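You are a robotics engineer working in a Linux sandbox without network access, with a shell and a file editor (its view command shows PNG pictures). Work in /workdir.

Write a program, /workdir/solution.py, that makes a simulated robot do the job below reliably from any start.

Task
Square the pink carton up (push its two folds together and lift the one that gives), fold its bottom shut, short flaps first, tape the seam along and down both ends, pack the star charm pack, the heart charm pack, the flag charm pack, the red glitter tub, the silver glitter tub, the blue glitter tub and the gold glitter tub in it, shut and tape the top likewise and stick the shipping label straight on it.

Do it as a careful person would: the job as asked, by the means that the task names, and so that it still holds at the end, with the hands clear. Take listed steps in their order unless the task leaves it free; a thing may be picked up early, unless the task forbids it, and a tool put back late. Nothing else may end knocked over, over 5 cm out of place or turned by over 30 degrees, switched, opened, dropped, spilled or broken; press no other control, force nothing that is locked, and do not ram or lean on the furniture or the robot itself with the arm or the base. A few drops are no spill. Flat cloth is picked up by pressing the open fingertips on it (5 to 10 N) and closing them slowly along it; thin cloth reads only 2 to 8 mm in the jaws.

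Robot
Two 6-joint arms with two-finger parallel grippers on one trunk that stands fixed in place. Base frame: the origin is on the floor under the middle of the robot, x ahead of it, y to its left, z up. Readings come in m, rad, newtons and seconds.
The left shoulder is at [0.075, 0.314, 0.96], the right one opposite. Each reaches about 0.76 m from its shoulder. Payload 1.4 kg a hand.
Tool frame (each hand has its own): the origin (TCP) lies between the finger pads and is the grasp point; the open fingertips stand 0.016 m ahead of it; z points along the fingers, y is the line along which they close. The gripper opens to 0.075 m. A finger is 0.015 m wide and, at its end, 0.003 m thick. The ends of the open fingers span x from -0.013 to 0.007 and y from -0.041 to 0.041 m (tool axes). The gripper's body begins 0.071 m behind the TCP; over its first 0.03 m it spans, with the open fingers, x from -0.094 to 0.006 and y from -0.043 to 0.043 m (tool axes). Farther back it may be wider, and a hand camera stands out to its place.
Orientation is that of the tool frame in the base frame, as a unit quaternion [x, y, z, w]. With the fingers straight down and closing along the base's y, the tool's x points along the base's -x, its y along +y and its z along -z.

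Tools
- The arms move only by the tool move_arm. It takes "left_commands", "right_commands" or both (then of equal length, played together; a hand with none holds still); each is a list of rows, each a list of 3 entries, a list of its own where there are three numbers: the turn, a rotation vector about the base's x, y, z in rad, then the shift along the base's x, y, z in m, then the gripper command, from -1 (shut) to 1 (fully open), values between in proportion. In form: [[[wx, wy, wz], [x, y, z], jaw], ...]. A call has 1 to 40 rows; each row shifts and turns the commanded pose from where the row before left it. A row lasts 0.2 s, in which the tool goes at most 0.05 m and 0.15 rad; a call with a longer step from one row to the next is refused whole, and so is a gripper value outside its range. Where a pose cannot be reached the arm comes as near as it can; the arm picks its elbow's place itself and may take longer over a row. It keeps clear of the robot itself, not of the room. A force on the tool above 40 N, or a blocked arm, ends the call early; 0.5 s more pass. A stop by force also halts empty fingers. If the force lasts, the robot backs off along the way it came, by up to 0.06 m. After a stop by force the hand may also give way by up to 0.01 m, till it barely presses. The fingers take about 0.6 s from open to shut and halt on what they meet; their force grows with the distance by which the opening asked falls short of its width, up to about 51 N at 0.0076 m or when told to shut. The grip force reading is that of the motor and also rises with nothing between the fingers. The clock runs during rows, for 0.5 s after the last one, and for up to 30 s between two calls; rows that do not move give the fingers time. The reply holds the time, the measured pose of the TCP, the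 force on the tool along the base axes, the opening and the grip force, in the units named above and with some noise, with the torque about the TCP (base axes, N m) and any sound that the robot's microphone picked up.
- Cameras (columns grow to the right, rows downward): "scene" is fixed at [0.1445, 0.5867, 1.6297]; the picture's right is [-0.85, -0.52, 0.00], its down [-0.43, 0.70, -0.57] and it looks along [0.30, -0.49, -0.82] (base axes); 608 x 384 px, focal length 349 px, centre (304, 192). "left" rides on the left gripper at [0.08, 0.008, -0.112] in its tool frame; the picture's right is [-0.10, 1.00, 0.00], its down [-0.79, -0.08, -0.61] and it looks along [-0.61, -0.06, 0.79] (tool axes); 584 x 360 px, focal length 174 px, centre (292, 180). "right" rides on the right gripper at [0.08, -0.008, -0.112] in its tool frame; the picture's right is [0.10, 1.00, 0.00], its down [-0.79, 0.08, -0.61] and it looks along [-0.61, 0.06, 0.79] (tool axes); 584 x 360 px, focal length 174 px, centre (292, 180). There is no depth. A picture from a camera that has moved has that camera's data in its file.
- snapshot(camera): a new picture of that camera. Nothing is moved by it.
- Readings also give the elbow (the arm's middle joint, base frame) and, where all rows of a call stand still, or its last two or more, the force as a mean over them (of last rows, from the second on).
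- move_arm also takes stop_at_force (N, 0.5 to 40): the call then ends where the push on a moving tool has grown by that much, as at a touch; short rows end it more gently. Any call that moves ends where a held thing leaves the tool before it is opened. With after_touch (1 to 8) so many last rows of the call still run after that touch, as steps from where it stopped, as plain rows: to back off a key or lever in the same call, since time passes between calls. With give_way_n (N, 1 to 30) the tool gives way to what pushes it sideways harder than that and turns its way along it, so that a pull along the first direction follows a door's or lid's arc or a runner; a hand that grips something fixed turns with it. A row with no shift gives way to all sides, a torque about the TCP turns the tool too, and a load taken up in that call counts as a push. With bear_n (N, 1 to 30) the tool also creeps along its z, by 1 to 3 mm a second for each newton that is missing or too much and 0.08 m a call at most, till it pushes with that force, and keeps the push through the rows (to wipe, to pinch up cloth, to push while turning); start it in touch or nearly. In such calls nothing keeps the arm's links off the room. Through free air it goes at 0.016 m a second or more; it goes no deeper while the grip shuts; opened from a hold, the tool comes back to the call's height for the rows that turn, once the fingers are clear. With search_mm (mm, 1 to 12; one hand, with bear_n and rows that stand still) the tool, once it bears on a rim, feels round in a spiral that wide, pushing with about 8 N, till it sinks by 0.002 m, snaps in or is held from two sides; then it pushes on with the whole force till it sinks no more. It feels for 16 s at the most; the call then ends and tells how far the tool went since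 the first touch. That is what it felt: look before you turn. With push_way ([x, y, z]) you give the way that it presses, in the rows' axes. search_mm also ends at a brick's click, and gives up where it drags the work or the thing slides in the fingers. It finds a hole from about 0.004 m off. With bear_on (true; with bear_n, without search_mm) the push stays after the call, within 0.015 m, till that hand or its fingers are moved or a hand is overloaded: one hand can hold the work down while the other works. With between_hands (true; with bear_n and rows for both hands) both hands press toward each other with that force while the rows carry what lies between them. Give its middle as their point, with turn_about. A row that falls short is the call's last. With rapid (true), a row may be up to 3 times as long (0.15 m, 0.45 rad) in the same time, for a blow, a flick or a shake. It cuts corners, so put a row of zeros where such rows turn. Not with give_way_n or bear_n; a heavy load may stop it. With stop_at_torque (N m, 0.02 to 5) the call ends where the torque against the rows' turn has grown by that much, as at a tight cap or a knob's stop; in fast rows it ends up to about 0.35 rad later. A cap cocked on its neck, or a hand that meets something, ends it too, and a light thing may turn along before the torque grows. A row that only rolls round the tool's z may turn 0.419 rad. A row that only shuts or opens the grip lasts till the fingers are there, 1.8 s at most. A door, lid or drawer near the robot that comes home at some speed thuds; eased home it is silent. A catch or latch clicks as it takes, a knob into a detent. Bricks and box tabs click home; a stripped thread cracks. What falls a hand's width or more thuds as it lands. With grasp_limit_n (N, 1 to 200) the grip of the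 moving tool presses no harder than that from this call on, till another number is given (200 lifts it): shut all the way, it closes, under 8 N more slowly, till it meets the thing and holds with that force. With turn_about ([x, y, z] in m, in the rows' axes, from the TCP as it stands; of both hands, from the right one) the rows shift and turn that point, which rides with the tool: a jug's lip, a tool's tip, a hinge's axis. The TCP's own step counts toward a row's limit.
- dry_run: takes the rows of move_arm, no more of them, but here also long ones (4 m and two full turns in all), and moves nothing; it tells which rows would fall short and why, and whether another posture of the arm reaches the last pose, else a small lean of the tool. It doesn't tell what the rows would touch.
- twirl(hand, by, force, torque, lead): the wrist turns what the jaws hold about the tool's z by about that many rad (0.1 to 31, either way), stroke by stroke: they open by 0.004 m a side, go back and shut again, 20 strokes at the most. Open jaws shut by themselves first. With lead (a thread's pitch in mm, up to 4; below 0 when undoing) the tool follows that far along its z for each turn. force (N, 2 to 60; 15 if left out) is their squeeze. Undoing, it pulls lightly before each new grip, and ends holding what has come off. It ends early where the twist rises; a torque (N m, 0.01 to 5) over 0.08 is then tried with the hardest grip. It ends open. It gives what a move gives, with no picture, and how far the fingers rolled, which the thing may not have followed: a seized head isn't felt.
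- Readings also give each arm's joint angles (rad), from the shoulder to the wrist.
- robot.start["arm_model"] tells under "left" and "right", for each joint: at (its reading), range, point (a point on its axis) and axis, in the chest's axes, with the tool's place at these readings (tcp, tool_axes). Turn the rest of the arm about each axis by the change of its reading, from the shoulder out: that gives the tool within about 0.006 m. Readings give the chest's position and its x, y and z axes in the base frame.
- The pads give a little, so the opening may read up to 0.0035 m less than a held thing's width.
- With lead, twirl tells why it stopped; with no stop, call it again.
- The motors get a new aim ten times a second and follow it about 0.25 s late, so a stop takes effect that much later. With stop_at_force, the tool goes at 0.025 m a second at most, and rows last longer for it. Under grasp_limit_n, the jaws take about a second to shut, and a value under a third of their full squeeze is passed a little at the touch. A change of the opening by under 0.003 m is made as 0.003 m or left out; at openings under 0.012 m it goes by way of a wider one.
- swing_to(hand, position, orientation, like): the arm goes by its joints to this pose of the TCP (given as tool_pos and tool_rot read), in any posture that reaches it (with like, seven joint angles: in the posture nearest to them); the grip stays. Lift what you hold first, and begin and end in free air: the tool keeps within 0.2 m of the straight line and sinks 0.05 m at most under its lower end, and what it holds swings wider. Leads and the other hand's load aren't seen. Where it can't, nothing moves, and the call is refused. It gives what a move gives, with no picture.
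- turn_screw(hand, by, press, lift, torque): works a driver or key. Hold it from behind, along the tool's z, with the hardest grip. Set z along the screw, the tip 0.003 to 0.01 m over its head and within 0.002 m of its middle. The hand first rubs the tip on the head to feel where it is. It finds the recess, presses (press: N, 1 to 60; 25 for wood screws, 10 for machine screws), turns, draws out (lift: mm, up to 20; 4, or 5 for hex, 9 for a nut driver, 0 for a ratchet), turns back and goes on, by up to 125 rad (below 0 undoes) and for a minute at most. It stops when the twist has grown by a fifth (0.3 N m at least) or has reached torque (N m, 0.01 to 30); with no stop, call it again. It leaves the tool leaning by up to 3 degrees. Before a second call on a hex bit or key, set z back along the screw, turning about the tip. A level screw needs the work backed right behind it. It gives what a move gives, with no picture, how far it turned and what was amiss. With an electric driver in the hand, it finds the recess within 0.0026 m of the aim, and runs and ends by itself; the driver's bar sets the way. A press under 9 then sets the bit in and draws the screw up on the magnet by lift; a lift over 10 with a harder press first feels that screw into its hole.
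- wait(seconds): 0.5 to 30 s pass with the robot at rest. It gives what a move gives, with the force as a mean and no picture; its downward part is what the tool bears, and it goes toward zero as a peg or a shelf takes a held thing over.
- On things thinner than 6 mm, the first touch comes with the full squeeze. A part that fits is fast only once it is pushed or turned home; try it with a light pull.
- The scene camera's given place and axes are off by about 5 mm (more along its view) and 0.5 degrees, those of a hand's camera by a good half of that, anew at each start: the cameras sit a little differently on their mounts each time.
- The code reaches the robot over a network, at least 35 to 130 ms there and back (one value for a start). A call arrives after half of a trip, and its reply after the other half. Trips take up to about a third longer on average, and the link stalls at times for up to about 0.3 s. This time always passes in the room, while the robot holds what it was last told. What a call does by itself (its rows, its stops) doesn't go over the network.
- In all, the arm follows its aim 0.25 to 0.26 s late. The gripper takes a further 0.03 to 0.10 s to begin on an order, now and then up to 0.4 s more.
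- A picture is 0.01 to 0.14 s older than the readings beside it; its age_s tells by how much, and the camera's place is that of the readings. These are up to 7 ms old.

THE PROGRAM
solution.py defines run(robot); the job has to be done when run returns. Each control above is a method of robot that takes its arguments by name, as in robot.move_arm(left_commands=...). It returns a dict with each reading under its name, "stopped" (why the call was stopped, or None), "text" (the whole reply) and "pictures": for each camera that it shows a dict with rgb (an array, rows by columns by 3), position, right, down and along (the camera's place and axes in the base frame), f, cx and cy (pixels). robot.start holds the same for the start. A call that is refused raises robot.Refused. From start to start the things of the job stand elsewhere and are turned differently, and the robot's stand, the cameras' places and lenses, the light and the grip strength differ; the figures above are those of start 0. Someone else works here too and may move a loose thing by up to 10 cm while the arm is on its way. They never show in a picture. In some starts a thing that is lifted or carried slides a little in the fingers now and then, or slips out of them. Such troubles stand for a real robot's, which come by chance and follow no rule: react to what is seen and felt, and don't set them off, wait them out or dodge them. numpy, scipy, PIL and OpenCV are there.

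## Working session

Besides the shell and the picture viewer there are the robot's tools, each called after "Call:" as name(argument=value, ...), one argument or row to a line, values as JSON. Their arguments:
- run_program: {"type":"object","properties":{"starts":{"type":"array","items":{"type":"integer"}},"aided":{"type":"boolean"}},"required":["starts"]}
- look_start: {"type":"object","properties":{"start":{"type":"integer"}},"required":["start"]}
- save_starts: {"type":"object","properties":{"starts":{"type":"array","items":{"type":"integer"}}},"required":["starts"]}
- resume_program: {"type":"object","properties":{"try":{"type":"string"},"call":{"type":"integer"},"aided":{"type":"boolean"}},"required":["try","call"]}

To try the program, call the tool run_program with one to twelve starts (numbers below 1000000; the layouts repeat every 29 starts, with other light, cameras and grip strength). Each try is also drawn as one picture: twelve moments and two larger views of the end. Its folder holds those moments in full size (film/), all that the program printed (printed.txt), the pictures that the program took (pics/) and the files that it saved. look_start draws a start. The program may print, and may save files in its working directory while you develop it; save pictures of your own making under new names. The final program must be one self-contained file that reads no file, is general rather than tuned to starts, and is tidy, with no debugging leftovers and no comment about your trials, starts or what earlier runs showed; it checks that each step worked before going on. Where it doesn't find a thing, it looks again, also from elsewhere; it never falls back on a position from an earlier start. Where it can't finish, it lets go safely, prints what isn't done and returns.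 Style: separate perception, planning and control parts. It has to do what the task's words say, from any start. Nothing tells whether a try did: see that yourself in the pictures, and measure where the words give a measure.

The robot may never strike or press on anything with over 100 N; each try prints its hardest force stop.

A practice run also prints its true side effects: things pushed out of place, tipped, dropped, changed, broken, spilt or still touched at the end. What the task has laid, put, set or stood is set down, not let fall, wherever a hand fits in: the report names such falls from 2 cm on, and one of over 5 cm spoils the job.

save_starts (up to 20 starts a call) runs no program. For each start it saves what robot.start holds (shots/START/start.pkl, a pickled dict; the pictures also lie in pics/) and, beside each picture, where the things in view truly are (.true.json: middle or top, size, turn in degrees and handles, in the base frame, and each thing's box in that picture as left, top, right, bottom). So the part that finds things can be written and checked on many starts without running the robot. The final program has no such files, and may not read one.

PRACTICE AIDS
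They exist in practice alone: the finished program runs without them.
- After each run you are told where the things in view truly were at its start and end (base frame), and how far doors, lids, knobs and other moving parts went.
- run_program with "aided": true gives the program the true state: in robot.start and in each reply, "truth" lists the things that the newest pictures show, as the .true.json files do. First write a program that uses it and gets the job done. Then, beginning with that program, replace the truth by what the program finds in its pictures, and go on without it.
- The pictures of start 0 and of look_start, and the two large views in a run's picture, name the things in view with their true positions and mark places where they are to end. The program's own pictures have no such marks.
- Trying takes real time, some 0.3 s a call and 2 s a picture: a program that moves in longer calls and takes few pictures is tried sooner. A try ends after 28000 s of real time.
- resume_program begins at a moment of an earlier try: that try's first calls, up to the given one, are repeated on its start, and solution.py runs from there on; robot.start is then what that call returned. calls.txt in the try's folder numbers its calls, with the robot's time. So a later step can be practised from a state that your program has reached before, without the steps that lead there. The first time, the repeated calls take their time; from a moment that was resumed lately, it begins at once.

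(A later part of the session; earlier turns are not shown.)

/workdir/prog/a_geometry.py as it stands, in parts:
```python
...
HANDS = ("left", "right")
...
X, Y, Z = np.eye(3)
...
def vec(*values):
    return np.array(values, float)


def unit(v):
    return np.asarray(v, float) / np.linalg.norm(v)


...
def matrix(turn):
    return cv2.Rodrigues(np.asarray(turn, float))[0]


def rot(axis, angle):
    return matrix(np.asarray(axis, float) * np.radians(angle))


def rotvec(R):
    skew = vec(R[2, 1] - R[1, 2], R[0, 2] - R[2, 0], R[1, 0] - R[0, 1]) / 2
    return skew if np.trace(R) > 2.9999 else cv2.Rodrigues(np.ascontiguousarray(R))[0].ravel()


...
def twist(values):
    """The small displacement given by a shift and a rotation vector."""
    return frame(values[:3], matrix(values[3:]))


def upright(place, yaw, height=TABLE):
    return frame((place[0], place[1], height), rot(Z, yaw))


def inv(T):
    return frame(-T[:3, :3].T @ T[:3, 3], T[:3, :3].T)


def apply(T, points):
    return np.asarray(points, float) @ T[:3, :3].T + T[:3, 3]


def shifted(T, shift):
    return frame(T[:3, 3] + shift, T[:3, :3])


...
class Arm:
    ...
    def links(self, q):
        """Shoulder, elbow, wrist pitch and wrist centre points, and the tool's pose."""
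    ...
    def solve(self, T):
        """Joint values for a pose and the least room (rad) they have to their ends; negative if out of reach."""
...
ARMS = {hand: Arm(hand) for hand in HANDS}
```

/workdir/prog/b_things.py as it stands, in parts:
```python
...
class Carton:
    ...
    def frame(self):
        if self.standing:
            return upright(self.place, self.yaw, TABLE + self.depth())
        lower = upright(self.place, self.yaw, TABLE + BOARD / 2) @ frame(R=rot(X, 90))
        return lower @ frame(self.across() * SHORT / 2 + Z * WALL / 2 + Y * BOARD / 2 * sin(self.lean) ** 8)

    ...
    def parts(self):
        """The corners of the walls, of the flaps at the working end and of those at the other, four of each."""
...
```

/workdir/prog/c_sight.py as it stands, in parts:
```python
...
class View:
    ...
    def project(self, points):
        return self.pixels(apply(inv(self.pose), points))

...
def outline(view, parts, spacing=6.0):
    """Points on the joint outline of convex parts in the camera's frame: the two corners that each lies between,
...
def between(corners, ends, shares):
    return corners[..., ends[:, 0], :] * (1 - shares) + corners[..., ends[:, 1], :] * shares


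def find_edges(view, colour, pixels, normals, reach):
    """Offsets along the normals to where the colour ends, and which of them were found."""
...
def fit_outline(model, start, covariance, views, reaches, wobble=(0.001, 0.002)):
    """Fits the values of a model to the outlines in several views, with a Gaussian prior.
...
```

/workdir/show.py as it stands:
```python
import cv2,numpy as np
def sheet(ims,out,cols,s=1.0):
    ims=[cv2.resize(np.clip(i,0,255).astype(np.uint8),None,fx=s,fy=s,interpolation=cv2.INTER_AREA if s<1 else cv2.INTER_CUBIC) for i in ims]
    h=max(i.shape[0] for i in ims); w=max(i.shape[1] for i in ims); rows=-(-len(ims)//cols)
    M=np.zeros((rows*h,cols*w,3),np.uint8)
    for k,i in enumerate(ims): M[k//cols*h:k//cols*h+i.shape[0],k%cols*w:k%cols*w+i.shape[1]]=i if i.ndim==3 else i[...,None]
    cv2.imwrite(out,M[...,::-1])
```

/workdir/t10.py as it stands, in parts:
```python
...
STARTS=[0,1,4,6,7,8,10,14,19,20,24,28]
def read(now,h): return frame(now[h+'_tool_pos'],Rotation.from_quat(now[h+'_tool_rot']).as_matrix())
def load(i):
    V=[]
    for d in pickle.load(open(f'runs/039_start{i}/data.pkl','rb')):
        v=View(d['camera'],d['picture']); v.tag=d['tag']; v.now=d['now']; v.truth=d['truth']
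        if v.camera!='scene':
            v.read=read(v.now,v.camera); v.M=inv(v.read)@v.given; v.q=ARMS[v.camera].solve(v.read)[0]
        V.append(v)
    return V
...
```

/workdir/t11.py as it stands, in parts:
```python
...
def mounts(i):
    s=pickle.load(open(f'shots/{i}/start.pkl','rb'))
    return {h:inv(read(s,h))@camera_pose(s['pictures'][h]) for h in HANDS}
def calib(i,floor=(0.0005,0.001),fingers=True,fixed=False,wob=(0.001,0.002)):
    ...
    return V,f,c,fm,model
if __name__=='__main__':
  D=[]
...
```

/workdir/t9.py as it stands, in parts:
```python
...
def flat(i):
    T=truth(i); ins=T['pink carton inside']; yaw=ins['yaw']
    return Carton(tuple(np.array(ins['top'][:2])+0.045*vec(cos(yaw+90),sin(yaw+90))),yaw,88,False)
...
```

```bash
cd /workdir; cat > t12.py <<'E'
from t11 import *
out=[]
for i in STARTS:
    V,f,c,fm,model=calib(i); x=f.values; M=mounts(i)
    G=upright(c.place,c.yaw)@inv(upright(x[:2],np.degrees(x[2])))
    for v in V:
        if v.camera=='scene': continue
        P=G@v.pose; S=np.diag(np.repeat([0.03,0.06],3)**2)
        g=fit_outline(lambda y:({'pink':c.parts()},[P@twist(y)]),np.zeros(6),S,[v],(7,4,3,2.5,2.5),(1e-5,1e-5))
        out.append(dict(start=i,hand=v.camera,q=v.q,M=M[v.camera]@twist(fm[v.camera]),pose=P@twist(g.values),H=np.linalg.inv(g.covariance)-np.linalg.inv(S),ag=g.agreement,n=g.count,tag=v.tag))
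pickle.dump(out,open('poses.pkl','wb'))
print(np.array([[o['ag'] for o in out if o['start']==i] for i in STARTS]))
print(np.array([[o['n'] for o in out if o['start']==i] for i in STARTS]))
E
time python3 t12.py
cat > t13.py <<'E'
from t10 import *
from scipy.optimize import least_squares
O=pickle.load(open('poses.pkl','rb'))
def chain(h,q):
    a=ARMS[h]; sh,el,pi,ce,T=a.links(q); R=matrix(Z*a.sign*q[0]); ay=R@Y
    ax5=matrix(Z*a.sign*q[0])@matrix(Y*(q[1]+q[2]-np.pi/2+q[3]))@Z*(-a.sign)
    ax6=T[:3,2]*a.sign
    joints=[(a.base,Z*a.sign),(sh,ay),(el,ay),(pi,ay),(ce,ax5),(ce,ax6)]
    masses=[(1,(sh+el)/2,1.2),(2,(el+pi)/2,1.0),(3,(pi+ce)/2,0.45),(5,apply(T,(-0.03,0,-0.09)),0.9)]
    return vec(*[sum(np.cross(p-o,-9.81*m*Z)@ax for k,p,m in masses if k>=j) for j,(o,ax) in enumerate(joints)])
for o in O:
    o['tau']=chain(o['hand'],o['q']); w,U=np.linalg.eigh(np.linalg.inv(np.linalg.inv(o['H']+np.eye(6)*10)+np.diag(np.repeat([0.0005,0.001],3)**2))); o['W']=(U*np.sqrt(w.clip(0))).T
def pose(o,p):
    a=ARMS[o['hand']]; q=o['q']
    dq=p['q']+p['sag']*o['tau']+p['lin']*(q-vec(0,0.5,1.6,0.4,1.5,0))+p['play']*np.tanh(o['tau']/0.1)
    B=frame(a.base)@twist(p['base'])@frame(-a.base)
    sh,el,pi,ce,T=a.links(q+dq)
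    T=shifted(T,p['len'][0]*unit(el-sh)+p['len'][1]*unit(pi-el)+p['len'][2]*unit(ce-pi))
    return B@T@o['M']@twist(p['mount'])
SIG=dict(q=np.radians([3]*6),sag=vec(0,.005,.005,.02,.02,.02),lin=vec(*[0.03]*6),play=np.radians([0,1,1,1,1,1]),base=vec(.02,.02,.02,.02,.02,0),len=vec(.01,.01,.01),mount=vec(.001,.001,.001,.005,.005,.005))
def fit(os,use):
    keys=['q','mount']+use; n=sum(len(SIG[k]) for k in keys)
    def un(z):
        p={k:np.zeros(len(v)) for k,v in SIG.items()}; i=0
        for k in keys: p[k]=z[i:i+len(SIG[k])]*SIG[k]; i+=len(SIG[k])
        return p
    def res(z):
        p=un(z); r=[z]
        for o in os:
            D=inv(o['pose'])@pose(o,p); r.append(o['W']@np.r_[D[:3,3],rotvec(D[:3,:3])])
        return np.concatenate(r)
    s=least_squares(res,np.zeros(n)); return un(s.x),2*s.cost
if __name__=='__main__':
  for i in STARTS:
    for h in HANDS:
        os=[o for o in O if o['start']==i and o['hand']==h and o['ag']>0.8 and o['n']>25]
        r={u:fit(os,[u] if u else []) for u in ('','base','sag','lin','play','len')}
        print(i,h[0],len(os),' '.join(f'{u}:{r[u][1]:.0f}' for u in r),'base',r['base'][0]['base']*1e3,'len',r['len'][0]['len']*1e3)
E
time python3 t13.py
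```

```text
[[0.96 0.82 1.   0.96 0.88 0.94 0.94 1.   1.   0.95 0.9  0.92 0.85 0.73 0.99 0.97 0.92 0.91 0.78]
 [0.8  0.6  0.88 0.95 0.92 1.   0.96 1.   0.62 0.48 0.86 0.93 0.97 0.97 0.94 0.99 0.83 0.89 0.68]
 [0.94 0.97 1.   0.95 0.96 0.99 1.   0.98 1.   0.99 0.97 0.98 0.94 0.83 0.99 0.95 0.99 0.96 0.99]
 [0.93 0.98 0.84 0.95 0.97 0.97 1.   1.   0.96 0.96 0.98 0.95 0.98 0.91 0.99 0.98 0.93 0.86 1.  ]
 [0.81 1.   0.94 0.98 0.8  0.93 0.91 0.96 0.97 0.98 0.97 0.98 1.   0.99 0.79 1.   0.98 0.83 0.97]
 [0.98 1.   0.94 1.   0.91 0.95 0.97 0.94 0.94 0.95 0.93 0.92 0.93 0.99 0.97 0.98 0.91 0.97 0.98]
 [0.97 0.89 1.   0.93 0.92 0.95 0.98 0.99 1.   0.98 0.94 0.89 0.96 0.97 0.98 0.89 0.88 0.92 0.99]
 [0.96 0.99 0.96 1.   0.96 0.97 1.   0.88 0.97 0.98 0.99 0.94 0.97 0.92 0.99 0.99 0.87 0.94 0.98]
 [0.92 0.99 0.93 1.   0.92 0.87 0.94 0.96 0.99 0.94 0.95 0.93 0.98 0.99 0.99 0.96 0.82 0.81 0.98]
 [0.83 0.96 0.96 0.87 0.93 0.94 0.98 0.96 0.88 0.95 0.91 0.94 0.94 0.88 0.98 0.99 0.92 0.83 0.97]
 [0.94 0.98 0.89 0.97 0.94 0.96 0.98 0.98 0.96 0.99 0.97 0.97 0.99 0.96 0.97 1.   0.98 0.95 1.  ]
 [0.96 0.97 0.95 0.89 0.94 0.97 0.94 0.98 0.93 0.95 0.98 0.85 0.97 0.97 0.99 0.98 0.97 0.93 1.  ]]
[[ 98  76  56  81 121  79 105  48 103  78  88  23  82  35  97 109 122 129  45]
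 [ 48  52  66  73  98  56  87  46  43  47  88  87 133  92 103  93  97  88  72]
 [ 45  75  58  71 108  69 142  98  96  81 115  65  99  52 147 107  82  91  90]
 [ 51  88  72  86 112  72 137  66  87  86 129  57  88  59 144 115  92  83  88]
 [ 17  53  73  51  79  40 102  51 116  57 117 104  96  86  85 110  55  38  76]
 [ 55  91  62  80 106  58  83  48  65  96  91 101 149 107 120 110  73  77 112]
 [ 73  72  59  80 120  81 110  95  86  87  89  41 102  61  87 108 131 134  78]
 [ 50  80  65  75 106  56  85  77  61  84  95 100 111  85 121  69  95  76  99]
 [ 56  90  63  86  99  55  78  46  68  88  94  82 128  84  98  96  82  72 102]
 [ 52  82  67  62  92  48  79  85  46  78  73  95 132  84 106  84  72  63 106]
 [ 51  83  65  84 108  54  92  53  70  89  95 101 125  90 135 101  85 104 102]
 [ 54  63  81  71 124  65 108  54  83  78 129  61 100  89 141 112  83  77  91]]
0 l 10 :282 base:180 sag:230 lin:193 play:256 len:227 base [ 6.5   6.02  0.53 -2.84 -4.38  0.  ] len [ 3.43  2.37 -1.16]
0 r 6 :455 base:117 sag:166 lin:159 play:216 len:211 base [ 10.62  -1.05   0.8    7.59 -12.82   0.  ] len [ 6.39  6.49 -5.84]
1 l 6 :169 base:92 sag:109 lin:91 play:141 len:129 base [11.38  6.49  0.09  7.95 -1.99  0.  ] len [ 0.72  3.8  -4.48]
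1 r 8 :256 base:196 sag:187 lin:155 play:191 len:202 base [ 1.35 -1.26  3.35 -2.29 -8.54  0.  ] len [ 6.01  0.12 -1.1 ]
4 l 10 :589 base:134 sag:405 lin:225 play:573 len:388 base [-9.26 11.04  1.39  6.7  -1.86  0.  ] len [-5.8  -5.01 -1.3 ]
4 r 9 :355 base:113 sag:300 lin:254 play:312 len:333 base [-8.29  0.45  3.29  5.28  5.68  0.  ] len [ 4.28 -1.16  2.77]
6 l 10 :697 base:167 sag:544 lin:495 play:670 len:610 base [ 14.44  10.13  -6.5   -0.39 -12.2    0.  ] len [-2.58  4.56 -3.64]
6 r 9 :471 base:132 sag:346 lin:312 play:448 len:334 base [ 8.42 -5.94 -1.23  0.72 -4.84  0.  ] len [ 5.48  5.86 -1.8 ]
7 l 8 :220 base:64 sag:93 lin:85 play:197 len:126 base [-14.34   2.56  -6.36  -2.29 -26.87   0.  ] len [-4.89 -5.56 -8.52]
7 r 8 :323 base:94 sag:174 lin:170 play:241 len:278 base [  7.67   1.93   2.38 -17.81  -6.6    0.  ] len [ 1.5   4.2  -1.31]
8 l 10 :335 base:95 sag:255 lin:151 play:308 len:208 base [-5.62  9.2  -5.47 -1.11 -1.54  0.  ] len [-6.86 -2.81 -1.33]
8 r 9 :2643 base:207 sag:2041 lin:1384 play:2420 len:1873 base [29.72 -3.33 -4.42 -2.48  2.53  0.  ] len [ 4.36 15.28 -5.79]
10 l 10 :388 base:149 sag:306 lin:280 play:360 len:310 base [11.89  7.6  -2.88 -3.94  0.51  0.  ] len [1.67 3.9  0.02]
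10 r 9 :243 base:197 sag:198 lin:207 play:199 len:171 base [ -3.44   1.01  -0.48   0.05 -11.32   0.  ] len [10.26  1.36  4.32]
14 l 10 :218 base:112 sag:116 lin:106 play:191 len:112 base [ 9.88  2.19 -3.13 -1.05 -6.1   0.  ] len [ 1.4   5.   -4.45]
14 r 9 :1185 base:146 sag:1085 lin:938 play:1052 len:1055 base [-21.52  -6.09   2.67   2.43  -9.68   0.  ] len [ 1.33 -4.78  5.2 ]
19 l 10 :197 base:113 sag:158 lin:117 play:188 len:165 base [-4.69  4.6  -5.25 -0.47 -6.65  0.  ] len [-3.99 -1.04 -1.76]
19 r 9 :525 base:238 sag:379 lin:259 play:486 len:377 base [  7.26  -0.96  -1.85  -5.76 -14.48   0.  ] len [8.43 5.59 0.65]
20 l 10 :300 base:186 sag:162 lin:142 play:250 len:155 base [10.2   0.64 -2.56 -1.64 -4.77  0.  ] len [ 1.19  5.89 -6.35]
20 r 9 :415 base:321 sag:252 lin:243 play:311 len:315 base [  0.4    4.36   2.17  -3.56 -10.59   0.  ] len [8.15 3.33 0.39]
24 l 10 :354 base:110 sag:300 lin:215 play:336 len:317 base [  7.87  11.66  -4.23  -2.71 -11.16   0.  ] len [-3.95  1.42 -4.21]
24 r 9 :305 base:200 sag:189 lin:156 play:252 len:185 base [ 5.04  2.39 -2.05 -6.16 -5.13  0.  ] len [6.5  5.45 0.28]
28 l 10 :506 base:117 sag:437 lin:389 play:460 len:442 base [ 10.16   8.82  -4.22   1.07 -22.02   0.  ] len [-1.65  1.91 -7.68]
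28 r 9 :1285 base:180 sag:775 lin:532 play:1062 len:745 base [ 19.95   2.47  -2.28 -12.72  -0.31   0.  ] len [ 5.14 11.26 -9.24]
real	0m29.158s
user	0m28.994s
sys	0m0.174s

real	0m26.824s
user	0m26.624s
sys	0m0.139s
```

```bash
cd /workdir; cat > t14.py <<'E'
from t13 import *
np.set_printoptions(precision=1,suppress=True,linewidth=200,formatter={'float':lambda x:f'{x:6.1f}'})
for i,h in ((8,'right'),(14,'right'),(8,'left'),(6,'left')):
    print(i,h)
    for o in O:
        if o['start']==i and o['hand']==h:
            T=ARMS[h].pose(o['q']); U=o['pose']@inv(o['M']); w=rotvec(U[:3,:3]@T[:3,:3].T)
            C=np.linalg.inv(o['H']+np.eye(6))
            dq=ARMS[h].solve(U)[0]-o['q']
            print(T[:3,3]*100,'d',(U[:3,3]-T[:3,3])*1e3,'w',np.degrees(w),'wt',np.degrees(T[:3,:3].T@w),'dq',np.degrees(dq),'sd %.1f %.1f'%(np.sqrt(np.trace(C[:3,:3]))*1e3,np.degrees(np.sqrt(np.trace(C[3:,3:])))))
E
python3 t14.py
```

```text
8 right
[  29.9  -42.0   98.0] d [   0.2   12.8   -5.4] w [   4.5    6.8   -2.3] wt [  -3.4    6.9    3.7] dq [   1.9    6.1   -4.7    6.1    0.2    4.4] sd 5.6 0.7
[  44.5  -49.2   97.9] d [  20.0   -7.0  -32.6] w [   6.7    7.3   -0.2] wt [  -9.4   -0.8    2.8] dq [  -0.8    6.0   -8.5   11.9   -2.1    3.5] sd 16.0 2.5
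[  38.8  -47.7   92.7] d [   4.7   15.0  -18.0] w [   7.1    6.4   -1.6] wt [  -5.5    4.1    6.8] dq [   2.0    6.2   -4.8    5.6   -0.0    4.7] sd 1.9 0.3
[  38.4  -48.9   89.7] d [  16.4   14.4    1.8] w [   8.1    5.7   -0.1] wt [  -2.3    3.6    8.9] dq [   3.0    4.4   -5.4    4.6   -1.0    6.9] sd 6.4 0.8
[  42.6  -24.2   90.6] d [   4.6   10.8    6.8] w [  -0.7    8.4   -1.9] wt [   3.6    5.0    6.1] dq [   1.7    6.2  -10.2   10.0    0.9    4.5] sd 4.8 0.7
[  37.3   -5.4   93.4] d [  16.0  -20.8   -3.0] w [  -3.9    2.2   -1.1] wt [  -2.3    2.6   -3.1] dq [  -3.6    0.5    0.6   -0.2    0.2   -4.3] sd 11.5 1.6
[  37.4  -11.3   90.2] d [  17.2  -12.8   -9.0] w [  -4.0    4.3   -2.6] wt [   4.6    2.8   -3.4] dq [  -3.6    5.9   -6.4    4.9   -0.6   -1.8] sd 4.3 0.5
[  41.6   -6.0   95.9] d [   9.7   -3.2  -38.7] w [  -2.5    5.8   -0.7] wt [   6.4   -0.1   -0.4] dq [  -1.5    6.7   -2.5    2.3   -1.2    0.7] sd 3.6 0.5
[  43.3  -52.1   95.0] d [   7.0   17.9   -4.9] w [   4.7    7.4   -2.8] wt [   0.1    8.7    3.0] dq [   2.5    8.4  -12.7   13.0    1.3    5.2] sd 22.3 3.2
14 right
[  29.7  -42.0   97.9] d [  -4.4  -15.2    9.6] w [  -0.6   -3.6   -0.0] wt [   0.6   -3.6   -0.2] dq [  -4.4   -2.1    0.1   -0.7   -2.6   -3.8] sd 7.3 0.8
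[  44.5  -49.4   97.5] d [ -17.9   -5.6   12.8] w [  -0.2   -5.2    0.7] wt [   4.8   -1.2    1.8] dq [  -3.1   -3.3    5.0   -6.6   -4.1    0.6] sd 11.3 1.9
[  38.7  -47.8   92.6] d [  -6.3  -14.6   13.7] w [  -1.2   -2.7    0.2] wt [   1.4   -2.3   -1.4] dq [  -3.3   -1.5   -0.5    0.8   -2.5   -3.0] sd 3.3 0.4
[  38.4  -48.8   89.7] d [ -13.0  -17.3   -0.2] w [  -1.9   -2.9    1.1] wt [  -0.8   -0.8   -3.5] dq [  -3.1    2.4   -3.7    7.1   -0.8  -10.1] sd 4.3 0.5
[  42.3  -24.2   90.6] d [  -3.0   -0.4    2.6] w [  -1.0   -3.7   -0.2] wt [  -0.8   -3.3   -1.7] dq [   0.0   -4.2    5.0   -4.7    0.5    0.3] sd 3.1 0.4
[  37.4   -5.6   93.4] d [ -16.1    8.3    8.3] w [   4.2   -1.5   -0.5] wt [   0.8   -2.0    3.9] dq [   2.4   -2.0    0.1    1.8   -0.7    5.2] sd 62.9 6.2
[  37.4  -11.2   89.9] d [ -17.3   12.8    5.7] w [   3.3   -2.6   -0.2] wt [  -2.0   -0.9    3.6] dq [   3.5   -2.1    1.4    2.1    0.4    6.7] sd 3.6 0.4
[  41.8   -5.8   95.9] d [ -10.9    6.8   16.4] w [   1.7   -1.7   -0.3] wt [  -2.1   -0.1    1.2] dq [   2.6   -3.3    0.9    0.4    2.5    1.4] sd 17.0 2.7
[  43.4  -51.8   95.0] d [  -5.3  -12.7   12.1] w [  -0.9   -3.3   -0.1] wt [  -0.5   -3.4    0.3] dq [  -2.3   -2.7    1.9   -2.4   -1.8   -1.6] sd 7.1 0.9
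8 left
[  29.8   42.1   98.0] d [  -8.4   11.7   -0.8] w [  -0.9   -2.9    0.7] wt [   0.6   -2.9   -0.9] dq [  -4.8   -2.0    2.2   -1.6   -3.4   -3.3] sd 75.8 2.8
[  37.9    0.7   98.1] d [  -3.7    9.6    1.9] w [  -2.1    0.3   -0.7] wt [  -1.6   -1.3   -1.1] dq [  -1.9   -1.7    2.6   -2.4   -3.0    1.0] sd 4.7 0.6
[  36.1    8.6  100.5] d [  -6.8    6.5    0.1] w [  -1.7   -0.6   -0.4] wt [  -0.1   -1.9    0.0] dq [  -1.5   -2.4    3.0   -1.8   -2.4    0.1] sd 6.5 0.8
[  45.5    9.7   95.0] d [  -5.5    6.9    0.5] w [  -1.7   -1.2    0.6] wt [   1.8   -0.9    0.7] dq [  -1.1   -2.5    4.8   -3.3   -1.6   -0.6] sd 5.7 0.6
[  37.3  -29.3   93.0] d [  -8.5    1.7    7.1] w [  -1.9    1.2   -0.5] wt [   0.9    1.7   -1.3] dq [   0.2   -2.4    3.9   -2.5   -1.5    1.4] sd 5.8 0.8
[  36.7    2.8   91.1] d [  -8.0    3.7    0.9] w [  -1.9   -1.3   -0.9] wt [   1.9    1.5    0.2] dq [  -0.6   -0.2    3.1   -5.0   -1.7    0.2] sd 7.7 0.9
[  38.2   -5.9  100.6] d [  -9.0    2.7   -6.3] w [  -3.3   -0.0    0.4] wt [   1.5   -1.7   -2.4] dq [   0.3   -5.3    9.9   -6.6   -1.3    1.5] sd 6.4 0.7
[  45.5  -27.3   90.1] d [  -0.3    2.9    0.4] w [  -2.0    1.4   -0.7] wt [   0.9   -1.3   -2.0] dq [  -0.5   -3.0    5.6   -2.9   -2.0    1.6] sd 9.8 2.0
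[  44.7    4.6   94.7] d [  -6.2    5.8   -1.5] w [  -2.3   -0.7    0.9] wt [   0.9   -2.0   -1.4] dq [  -0.8   -4.0    6.8   -4.7   -1.4    0.7] sd 5.8 0.7
[  44.4   18.2   95.1] d [  -4.6    4.1   -3.8] w [  -2.7   -0.9    0.7] wt [   2.0   -1.6   -1.4] dq [  -1.4   -2.8    4.9   -3.8   -2.4    0.1] sd 4.1 0.4
6 left
[  29.8   42.2   97.9] d [   3.3    5.3   -8.0] w [  -3.3    2.7    0.9] wt [   2.8    2.7   -1.9] dq [  -1.6    4.9   -2.9    2.0   -1.6   -0.3] sd 11.6 0.8
[  38.0    0.9   98.0] d [   7.7   15.2  -22.0] w [   1.7    3.8    0.1] wt [   3.4   -0.3   -2.4] dq [  -3.7    1.7    0.2    2.1   -3.8   -0.2] sd 3.9 0.5
[  36.1    8.5  100.6] d [   1.2   14.3  -16.7] w [   0.7    4.3    0.2] wt [   2.0    1.9   -3.4] dq [  -3.3    2.4   -0.5    3.5   -3.0   -1.7] sd 4.3 0.5
[  45.5    9.7   95.0] d [   0.8    7.6   -2.3] w [  -0.1    3.9    0.5] wt [  -0.0    1.8   -3.5] dq [  -1.1    2.9   -3.6    5.4   -0.7   -1.0] sd 4.4 0.5
[  37.1  -29.5   93.0] d [   6.1    8.9  -16.4] w [   3.3    3.7    0.1] wt [  -4.7    0.8   -1.2] dq [  -1.3    2.7   -4.5    6.5   -1.9    0.3] sd 3.4 0.5
[  37.0    2.6   91.6] d [   2.5   10.3  -17.5] w [   0.6    2.8   -0.2] wt [  -2.5    0.3   -1.4] dq [  -2.4    2.9   -0.1    0.3   -2.6   -0.8] sd 66.6 10.1
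[  38.1   -6.0  100.6] d [   2.5   16.5  -12.1] w [   1.6    1.9    0.9] wt [   0.2    2.6    0.4] dq [  -1.6   -1.4    4.6   -0.9   -1.0   -0.4] sd 4.4 0.6
[  45.7  -27.3   90.0] d [  12.2   11.1  -23.4] w [   3.2    2.8    0.2] wt [   3.4    2.2    1.3] dq [  -1.7    3.0   -3.8    5.2   -1.8    0.4] sd 3.4 0.7
[  44.8    4.7   94.7] d [  -4.4   15.7   -9.7] w [   1.2    2.7    1.4] wt [   0.3    2.9   -1.6] dq [  -1.5    0.0    1.7    1.2   -0.5    0.0] sd 3.7 0.5
[  44.5   18.3   95.3] d [  -2.6   10.2   -9.1] w [  -0.4    3.3    1.0] wt [   0.9    3.1   -1.4] dq [  -1.9    1.9   -0.8    2.1   -1.5   -0.5] sd 4.2 0.5
```

```bash
cd /workdir; cat > t15.py <<'E'
from t13 import *
import t13
SIG['base'][3:]=0
np.set_printoptions(precision=1,suppress=True,linewidth=200,formatter={'float':lambda x:f'{x:5.1f}'})
R={h:[] for h in HANDS}
for h in HANDS:
  for i in STARTS:
    os=[o for o in O if o['start']==i and o['hand']==h and o['ag']>0.8 and o['n']>25]
    p,c=fit(os,['base']); s=pickle.load(open(f'shots/{i}/start.pkl','rb')); T=read(s,h); q=ARMS[h].solve(T)[0]
    e=ARMS[h].pose(q+p['q'])[:3,3]+p['base'][:3]-T[:3,3]; R[h].append(p)
    print(i,h[0],'chi %3.0f'%c,'dq',np.degrees(p['q']),'base',p['base'][:3]*1e3,'at start',e*1e3,T[:3,3]*100,'mount',p['mount']*1e3)
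  def res(q): return np.concatenate([ARMS[h].pose(q+p['q'])[:3,3]+p['base'][:3]-ARMS[h].pose(q)[:3,3] for p in R[h]])
  s=least_squares(res,vec(0,0.3,1.5,1.3,1.57,0)); print('ref',s.x*10,ARMS[h].pose(s.x)[:3,3]*100,ARMS[h].pose(s.x)[:3,2]*10,s.fun.reshape(-1,3).mean(0)*1e3,s.fun.reshape(-1,3).std(0)*1e3)
E
python3 t15.py
```

```text
0 l chi 183 dq [  0.5   0.6   0.2   0.1  -0.9  -5.5] base [  6.8   5.7   3.0] at start [  9.9   6.1  -0.8] [ 22.7  49.6 100.3] mount [ -0.6  -1.1  -4.1  -0.3   1.1   3.6]
1 l chi  99 dq [  0.8   0.2   0.9   0.8   1.2   1.9] base [ 11.7   6.9   0.9] at start [  6.6   0.9  -2.7] [ 34.7  49.4  95.4] mount [ -0.2  -1.0  -1.9   3.4   2.1   1.6]
4 l chi 148 dq [ -0.7   0.7   0.1  -4.2  -3.0   4.3] base [ -8.4  11.6   1.8] at start [  3.4  -5.1  -2.9] [ 32.7   7.8  95.6] mount [ -1.0  -0.2  -3.7   6.5   2.2   4.4]
6 l chi 198 dq [  0.0   0.6   0.8   2.1  -0.9   1.5] base [ 16.1  10.1  -1.8] at start [  7.3   0.5  -5.5] [ 26.5  44.9  99.1] mount [ -1.2   0.5  -2.8   4.6  -1.3   3.0]
7 l chi 121 dq [ -1.2   0.8   0.7  -2.6  -1.1   0.8] base [-10.4   2.8   0.4] at start [ -5.8   9.5  -8.7] [ 36.2  47.2  95.3] mount [ -0.5  -1.2  -1.8   2.5  -2.8  -0.5]
8 l chi  96 dq [ -0.3  -0.0   0.0  -1.7  -1.8   0.9] base [ -5.5   9.2  -4.8] at start [  2.6   8.5  -6.5] [ 27.5  44.1  98.6] mount [  0.3   0.1  -3.3   2.2  -0.0  -1.5]
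10 l chi 154 dq [  0.0   0.0   0.3   1.9  -1.0   0.9] base [ 11.5   7.2  -2.8] at start [  1.8   7.1  -2.3] [ 35.5  17.4  95.6] mount [ -0.5  -0.7  -3.3   4.5   5.3   5.5]
14 l chi 118 dq [  0.3   0.6   0.5   1.9   1.4  -1.0] base [ 10.6   2.5   0.7] at start [  0.3   1.0  -1.5] [ 28.1  43.2  95.4] mount [  0.4   0.4  -3.2   6.3  -1.5  -2.7]
19 l chi 120 dq [  0.3   0.1   0.4  -1.4   1.0   0.4] base [ -3.6   5.0  -2.5] at start [ -0.4   7.7  -4.7] [ 35.2  48.7  95.4] mount [ -0.3  -0.8  -3.0   3.8  -0.5   0.4]
20 l chi 189 dq [  0.0   0.5   1.1   1.2   0.5  -1.6] base [ 10.6   0.7  -0.3] at start [  0.9  -1.6  -4.9] [ 27.8  43.7  95.4] mount [  0.9   0.5  -3.7   2.8   0.7  -3.0]
24 l chi 130 dq [  0.3   0.6   0.6  -0.3  -0.5   3.6] base [  9.3  11.8   1.3] at start [  9.8   5.3  -5.0] [ 34.7  49.4  95.5] mount [  0.3  -1.0  -3.5   1.6   0.2  -2.2]
28 l chi 193 dq [  0.1   1.1   0.6   1.0  -1.3  -0.6] base [ 14.3   9.4   3.2] at start [ 11.7   3.5  -3.1] [ 26.3  45.5 101.9] mount [ -0.7  -1.5  -2.9   2.1   0.1   2.6]
ref [ -2.6   7.6  27.5  -5.2  11.9  -5.2] [ 22.9  30.3  66.1] [  2.2  -3.2  -9.2] [ -0.9   3.4  -0.2] [  4.0   2.4   2.0]
0 r chi 156 dq [ -0.1   1.5  -0.7   3.5  -0.1  -2.6] base [ 12.9  -1.5   4.0] at start [  4.9 -11.6   1.3] [ 27.0  -5.3  97.9] mount [ -0.8   0.6  -5.3   2.4   0.5   3.6]
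1 r chi 214 dq [ -0.2   1.2  -0.6   0.6  -0.9  -1.8] base [  2.2  -1.2   6.2] at start [  1.8  -1.0   3.4] [ 30.5 -13.6  98.8] mount [  0.7   0.4  -6.4   1.5   0.7  -1.9]
4 r chi 123 dq [ -0.4   1.5  -2.1  -0.6   0.2  -2.2] base [ -8.9   1.1   1.6] at start [  3.2   0.3   1.6] [ 34.0 -20.2  95.5] mount [  0.4   0.6  -3.6   2.2   2.7   0.2]
6 r chi 135 dq [ -0.5   1.4  -1.8   3.2  -2.8  -0.9] base [  9.3  -5.7   0.0] at start [  2.5  -3.2   2.7] [ 35.2 -17.9  95.6] mount [  0.4   0.0  -3.8   1.9  -0.7  -1.8]
7 r chi 183 dq [  1.0   1.8  -1.5   2.5   1.7   1.9] base [  7.0  -1.0   4.8] at start [  3.9  -1.5   4.0] [ 28.9 -16.7 101.0] mount [  2.1   0.1  -3.3   4.1  -0.8  -8.1]
8 r chi 211 dq [  0.4   0.6  -0.4   7.3  -0.2   3.2] base [ 29.3  -3.9  -5.3] at start [  1.1  -6.4   0.6] [ 33.1 -21.5  95.6] mount [  1.3  -0.9  -5.1   0.1  -1.0  -5.0]
10 r chi 228 dq [  0.0   1.5  -1.9   1.2   0.8  -3.5] base [ -1.8   0.3   3.5] at start [  2.6  -2.3   3.6] [ 31.1 -12.2  95.6] mount [ -0.2   0.0  -5.1   3.7  -0.2   0.1]
14 r chi 173 dq [  0.3   1.0  -1.2  -3.3  -0.4   0.4] base [-20.3  -5.0   6.0] at start [ -2.2   3.1   4.0] [ 33.3 -21.3  95.6] mount [ -0.5   1.5  -4.1   0.1  -0.9   1.3]
19 r chi 284 dq [  0.5   1.0  -0.7   2.4   0.2  -0.9] base [  9.1  -1.1   3.3] at start [  1.8  -2.1   3.1] [ 33.5 -21.0  95.6] mount [ -0.3   0.8  -5.3   1.7  -1.9  -0.1]
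20 r chi 347 dq [  1.2   1.1  -0.4   0.2   4.0  -0.2] base [  1.7   4.8   5.6] at start [  5.6   0.2   1.5] [ 29.4 -15.8 102.3] mount [ -0.4   1.1  -5.8   4.1  -0.1   1.6]
24 r chi 217 dq [ -0.4   1.4  -1.8   2.6  -1.2  -5.7] base [  5.5   1.9  -0.0] at start [  2.6  -2.7   2.2] [ 30.7 -13.2  99.7] mount [  0.6   0.2  -4.9   3.3   0.1  -3.0]
28 r chi 251 dq [ -0.6   1.3  -1.2   5.3  -1.6  -2.1] base [ 19.9   1.1  -1.7] at start [  3.6  -5.3   0.9] [ 35.6 -17.2  95.6] mount [  1.2   0.9  -3.7   1.1  -4.1  -8.2]
ref [  0.4   7.3  13.7  11.9  17.6  13.7] [ 45.2 -27.2  84.4] [ -1.4  -1.9  -9.7] [ -0.2  -0.5   0.4] [  1.7   1.5   0.9]
```

```bash
cd /workdir; cat > t16.py <<'E'
from t11 import *
import b_things as B
from t13 import chain
O=pickle.load(open('poses.pkl','rb'))
np.set_printoptions(precision=1,suppress=True,linewidth=220,formatter={'float':lambda x:f'{x:5.1f}'})
def edges():
    E={}
    for i in STARTS:
        V=calib(i)[0]; c=flat(i); os=[o for o in O if o['start']==i]; E[i]=[]
        for v,o in zip([v for v in V if v.camera!='scene'],os):
            if o['ag']<0.8 or o['n']<25: continue
            v.pose=o['pose']; parts=c.parts(); ends,sh,n=outline(v,[apply(inv(v.pose),p) for p in parts])
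            px=v.project(between(np.vstack(parts),ends,sh)); off,ok=find_edges(v,'pink',px,n,3); ok&=abs(off)<2
            E[i].append(dict(o,ends=ends[ok],sh=sh[ok],n=n[ok],px=(px+off[:,None]*n)[ok],f=v.f,c=v.centre,tau=chain(o['hand'],o['q'])))
    pickle.dump(E,open('edges.pkl','wb'))
if __name__=='__main__':
  edges()
E
python3 t16.py
cat > t17.py <<'E'
from t16 import *
E=pickle.load(open('edges.pkl','rb'))
names='long short wall flap board dy dx dz bias f k1 cx cy'.split()
GS=vec(.004,.004,.004,.004,.001,.004,.002,.002,0.5,0.02,0.01,1,1)
def parts(i,g):
    keep=B.LONG,B.SHORT,B.WALL,B.FLAP,B.BOARD
    B.LONG,B.SHORT,B.WALL,B.FLAP,B.BOARD=np.array(keep)+g[:5]
    c=FL[i]; P=np.vstack(c.parts())+rot(Z,c.yaw)@vec(-g[5],g[6],g[7]); B.LONG,B.SHORT,B.WALL,B.FLAP,B.BOARD=keep
    return P
FL={i:flat(i) for i in STARTS}
def resid(os,P,g,x,extra):
    r=[]
    for o in os:
        a=ARMS[o['hand']]; k=o['hand']=='right'; sag=g[13+12*k:19+12*k]; lin=g[19+12*k:25+12*k]
        dq=x[:6]+(sag+x[15:21])*o['tau']+(lin+x[21:27])*(o['q']-vec(0,.5,1.6,.4,1.5,0))+x[27:33]*np.tanh(o['tau']/0.1)
        C=shifted(a.pose(o['q']+dq),x[6:9])@o['M']@twist(x[9:15]+g[37:43])
        p=apply(inv(C),between(P,o['ends'],o['sh'])); u=p[:,:2]/p[:,2:]; u=u*(1+g[9]+g[10]*(u*u).sum(1,keepdims=True))
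        r.append(((u*o['f']+o['c']+g[11:13]-o['px'])*o['n']).sum(1)+g[8])
    return np.concatenate(r)
def run(GS,XS,label):
    g=np.zeros(len(GS)); X={}; gi=np.flatnonzero(GS); xi=np.flatnonzero(XS)
    for it in range(4):
        H=np.diag(GS[gi]**-2.); b=-H@g[gi]; sysm={}; rs=[]
        for i in STARTS:
            P=parts(i,g); Ps={k:parts(i,g+1e-6*np.eye(len(g))[k]) if k<8 else P for k in gi}
            for h in HANDS:
                os=[o for o in E[i] if o['hand']==h]; x=X.setdefault((i,h),np.zeros(len(XS))); r=resid(os,P,g,x,0); rs.append(r)
                Jg=np.column_stack([(resid(os,Ps[k],g+1e-6*np.eye(len(g))[k],x,0)-r)/1e-6 for k in gi])
                Jx=np.column_stack([(resid(os,P,g,x+1e-6*np.eye(len(x))[k],0)-r)/1e-6 for k in xi])
                w=1/(1+(r/(0.8 if it>1 else 20))**2)/0.7**2
                A=Jx.T@(Jx*w[:,None])+np.diag(XS[xi]**-2.); Bm=Jx.T@(Jg*w[:,None]); bx=-Jx.T@(w*r)-x[xi]/XS[xi]**2
                S=np.linalg.solve(A,np.column_stack([Bm,bx])); H+=Jg.T@(Jg*w[:,None])-Bm.T@S[:,:-1]; b+=-Jg.T@(w*r)-Bm.T@S[:,-1]; sysm[i,h]=S
        d=np.linalg.solve(H,b); g[gi]+=d
        for k,S in sysm.items(): X[k][xi]+=S[:,-1]-S[:,:-1]@d
    r=np.concatenate(rs); print(label,'rms %.3f mad %.3f'%(r.std(),np.median(abs(r))*1.48),' '.join(f'{n}={v*(1e3 if n not in("bias","cx","cy") else 1):.2f}' for n,v,s in zip(names,g,GS) if s))
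    if GS[13:].any(): print('   sag/lin',g[13:37]*1e3,'mount',g[37:]*1e3)
    for h in HANDS:
        A=np.array([X[i,h] for i in STARTS]); print('  ',h,'mean',A.mean(0)[xi]*1e3); print('  ',h,'sd  ',A.std(0)[xi]*1e3)
    return g,X
XS=np.r_[[.05]*6,[.02]*3,[.0007]*3,[.005]*3,np.zeros(18)]
Z0=np.zeros(30)
if __name__=='__main__':
    run(np.r_[GS*(np.arange(13)==8),Z0],XS,'bias')
    run(np.r_[GS*(np.arange(13)<9),Z0],XS,'geom')
    run(np.r_[GS,Z0],XS,'geom+lens')
    sag=vec(0,.005,.005,.02,.02,.02)
    run(np.r_[GS*(np.arange(13)<9),sag,np.zeros(6),sag,np.zeros(6),[.004]*3,[.01]*3],XS,'geom+sag+mount')
    run(np.r_[GS,sag,[.02]*6,sag,[.02]*6,[.004]*3,[.01]*3],XS,'all')
E
time python3 t17.py
```

```text
bias rms 0.879 mad 0.792 bias=-0.59
   left mean [  1.9  13.3  14.0  -5.7  -7.2   7.7   8.1   3.2   1.8   0.0  -0.5  -4.2   1.6   1.2  -0.0]
   left sd   [  8.8   6.2  10.0  32.9  22.5  42.7   8.8   4.1   3.2   0.9   0.9   1.3   1.9   2.2   6.5]
   right mean [  3.1  11.1  -9.4  35.5  -0.4 -17.1   9.5  -1.7  -1.7   0.6   1.1  -4.9   1.9   0.4  -4.5]
   right sd   [  9.1   4.8  11.0  47.3  28.6  37.7  12.0   2.7   3.6   0.6   0.8   1.3   2.3   1.5   4.8]
geom rms 0.707 mad 0.590 long=-4.97 short=-2.08 wall=0.68 flap=-1.96 board=-2.67 dy=-0.13 dx=-1.90 dz=0.04 bias=0.52
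   left mean [  0.7  21.5  16.3 -12.4  -7.9   7.0   6.4   1.7   2.9  -0.2  -0.4  -3.0   1.8   0.7   1.5]
   left sd   [  8.4   6.0  10.4  33.1  22.5  42.5   8.7   3.5   2.9   0.6   0.7   1.1   1.5   1.9   4.3]
   right mean [  1.0   3.7  12.1  20.4  -0.5 -18.1   9.6   0.3  -3.3   0.4   1.3  -2.3   2.6   0.5  -2.9]
   right sd   [  8.0   2.8   8.1  46.7  28.0  37.9  11.6   2.9   3.1   0.6   0.7   0.6   2.7   1.3   4.3]
geom+lens rms 0.697 mad 0.578 long=-5.38 short=-2.45 wall=-0.07 flap=-1.81 board=-2.68 dy=-0.28 dx=-1.85 dz=0.08 bias=0.75 f=-5.98 k1=-0.23 cx=0.10 cy=-1.19
   left mean [  0.4  21.7  14.7 -11.8  -7.4   8.0   5.8   1.9   2.7  -0.3  -1.1  -1.4   5.2   1.3   2.9]
   left sd   [  7.9   6.3   9.8  33.7  22.1  42.3   8.5   3.5   2.4   0.6   0.7   1.0   1.6   1.8   4.2]
   right mean [  0.9   2.2  13.8  19.9  -0.4 -17.0   9.8   0.4  -3.3   0.5   0.5  -0.8   5.6   0.7  -4.0]
   right sd   [  8.1   2.5   8.1  46.3  28.1  37.5  11.7   2.8   3.0   0.5   0.6   0.6   2.6   1.4   4.3]
geom+sag+mount rms 0.646 mad 0.532 long=-4.87 short=-2.94 wall=0.17 flap=-1.86 board=-2.58 dy=0.20 dx=-2.00 dz=0.50 bias=0.51
   sag/lin [  0.0   0.8   0.3   7.6   8.6  30.8   0.0   0.0   0.0   0.0   0.0   0.0   0.0   0.4  -2.8   4.6  -1.5  60.5   0.0   0.0   0.0   0.0   0.0   0.0] mount [ -0.6  -0.9  -2.3   0.8   5.1  -6.4]
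   left mean [  0.8   5.4  11.4  -4.4  -6.6   0.2   6.7   1.2   1.6  -0.2  -0.6   0.3   2.1  -0.5   1.6]
   left sd   [  6.5   6.5   8.4  31.7  22.2  42.6   8.1   3.7   2.7   0.5   0.7   0.8   1.6   1.9   3.0]
   right mean [  2.6  -3.0  18.8  30.0   0.6  -8.6  10.2   0.1  -5.7   0.2   0.6  -0.3  -2.1   0.6  -1.7]
   right sd   [  8.2   2.4   8.5  45.8  27.5  37.4  11.4   2.9   2.8   0.5   0.6   0.6   2.4   1.5   4.0]
all rms 0.609 mad 0.500 long=-5.55 short=-3.95 wall=-1.14 flap=-1.70 board=-2.44 dy=0.06 dx=-1.83 dz=1.09 bias=0.79 f=-0.31 k1=0.07 cx=0.21 cy=-0.19
   sag/lin [  0.0   3.3   1.9  -4.8  13.8   4.9  -0.7 -14.9   1.0  -8.8   4.2  -2.9   0.0   5.2  -9.5  17.6   9.4   2.0  -3.0 -31.8   1.4   9.4   8.7  -6.6] mount [ -0.6  -0.5  -2.9   2.7   6.0  -5.9]
   left mean [  0.2 -15.9  -7.4  13.9  -7.8  -0.2   6.1   1.8  -1.5  -0.3  -0.4   0.1   1.2  -0.4   2.1]
   left sd   [  6.2   6.5   8.0  31.5  21.9  43.0   8.2   3.5   2.6   0.5   0.6   0.7   1.5   1.9   3.5]
   right mean [  4.3 -47.1  48.0  22.7   0.5  -7.1   9.4  -0.2  -7.6   0.3   0.4  -0.1  -1.2   0.5  -2.2]
   right sd   [  8.8   3.1   8.6  46.1  27.9  37.0  11.4   2.8   2.6   0.5   0.6   0.5   2.1   1.7   3.7]
real	0m21.054s
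user	0m27.317s
sys	0m0.098s
```

```bash
cd /workdir; python3 - <<'E'
from t10 import *
V=load(6); T={}
for v in V:
    for t in v.truth: T[t['name']]=t
for k,t in T.items():
    if 'carton' in k: print({a:b for a,b in t.items() if a not in('box',)})
ims=[]
for k,(x0,y0) in ((5,(330,100)),(7,(60,10)),(13,(270,20)),(15,(10,30))):
    ims.append(V[k].rgb[y0:y0+130,x0:x0+200])
sheet(ims,'v/a.png',2,4)
E
```

```text
{'name': 'pink carton', 'centre': [0.425, -0.185, 0.742], 'size': [0.22, 0.101, 0.004], 'yaw': -90.0, 'tilt': 0, 'foot_top_z': [0.74, 0.743]}
{'name': 'pink carton inside', 'top': [0.38, -0.185, 0.818], 'size': [0.208, 0.138], 'yaw': -90.0}
{'name': 'pink carton back bottom flap', 'centre': [0.336, -0.335, 0.751], 'handles': [[0.306, -0.371, 0.751]], 'moves': 'turns', 'axis': [0.0, -1.0, 0.0], 'pivot': [0.374, -0.335, 0.751], 'now': 0.0, 'shut_open': [90.0, 0.0]}
{'name': 'pink carton back wall', 'centre': [0.425, -0.335, 0.751], 'moves': 'turns', 'axis': [-1.0, 0.0, 0.0], 'pivot': [0.425, -0.445, 0.749], 'now': 178.0, 'shut_open': [90.0, 0.0]}
{'name': 'pink carton back top flap', 'centre': [0.514, -0.335, 0.751], 'handles': [[0.544, -0.335, 0.751]], 'moves': 'turns', 'axis': [0.0, 1.0, 0.0], 'pivot': [0.476, -0.335, 0.751], 'now': 0.0, 'shut_open': [90.0, 0.0]}
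{'name': 'pink carton front bottom flap', 'centre': [0.336, -0.185, 0.742], 'handles': [[0.306, -0.149, 0.742]], 'moves': 'turns', 'axis': [0.0, 1.0, 0.0], 'pivot': [0.374, -0.185, 0.742], 'now': 0.0, 'shut_open': [90.0, 0.0]}
{'name': 'pink carton left wall', 'centre': [0.425, -0.15, 0.748], 'moves': 'turns', 'axis': [-1.0, 0.0, 0.0], 'pivot': [0.425, -0.225, 0.749], 'now': 2.0, 'shut_open': [90.0, 0.0]}
{'name': 'pink carton left bottom flap', 'centre': [0.34, -0.15, 0.748], 'handles': [[0.31, -0.174, 0.749]], 'moves': 'turns', 'axis': [0.0, -1.0, 0.03], 'pivot': [0.378, -0.15, 0.748], 'now': 0.0, 'shut_open': [90.0, 0.0]}
{'name': 'pink carton left top flap', 'centre': [0.51, -0.15, 0.748], 'handles': [[0.54, -0.15, 0.748]], 'moves': 'turns', 'axis': [0.0, 1.0, -0.03], 'pivot': [0.472, -0.15, 0.748], 'now': 0.0, 'shut_open': [90.0, 0.0]}
{'name': 'pink carton front top flap', 'centre': [0.514, -0.185, 0.742], 'handles': [[0.544, -0.185, 0.742]], 'moves': 'turns', 'axis': [0.0, -1.0, 0.0], 'pivot': [0.476, -0.185, 0.742], 'now': 0.0, 'shut_open': [90.0, 0.0]}
{'name': 'carton leaflet', 'centre': [0.664, -0.28, 0.887], 'size': [0.42, 0.121, 0.295], 'yaw': -90.0, 'tilt': 0, 'foot_top_z': [0.74, 1.035]}
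{'name': 'pink carton right wall', 'centre': [0.425, -0.37, 0.744], 'moves': 'turns', 'axis': [-1.0, 0.0, 0.0], 'pivot': [0.425, -0.295, 0.743], 'now': 2.0, 'shut_open': [90.0, 0.0]}
{'name': 'pink carton right top flap', 'centre': [0.51, -0.37, 0.744], 'handles': [[0.54, -0.37, 0.744]], 'moves': 'turns', 'axis': [0.0, -1.0, 0.03], 'pivot': [0.472, -0.37, 0.744], 'now': -0.0, 'shut_open': [90.0, 0.0]}
{'name': 'pink carton right bottom flap', 'centre': [0.34, -0.37, 0.744], 'handles': [[0.31, -0.346, 0.744]], 'moves': 'turns', 'axis': [0.0, 1.0, -0.03], 'pivot': [0.378, -0.37, 0.744], 'now': -0.0, 'shut_open': [90.0, 0.0]}
```

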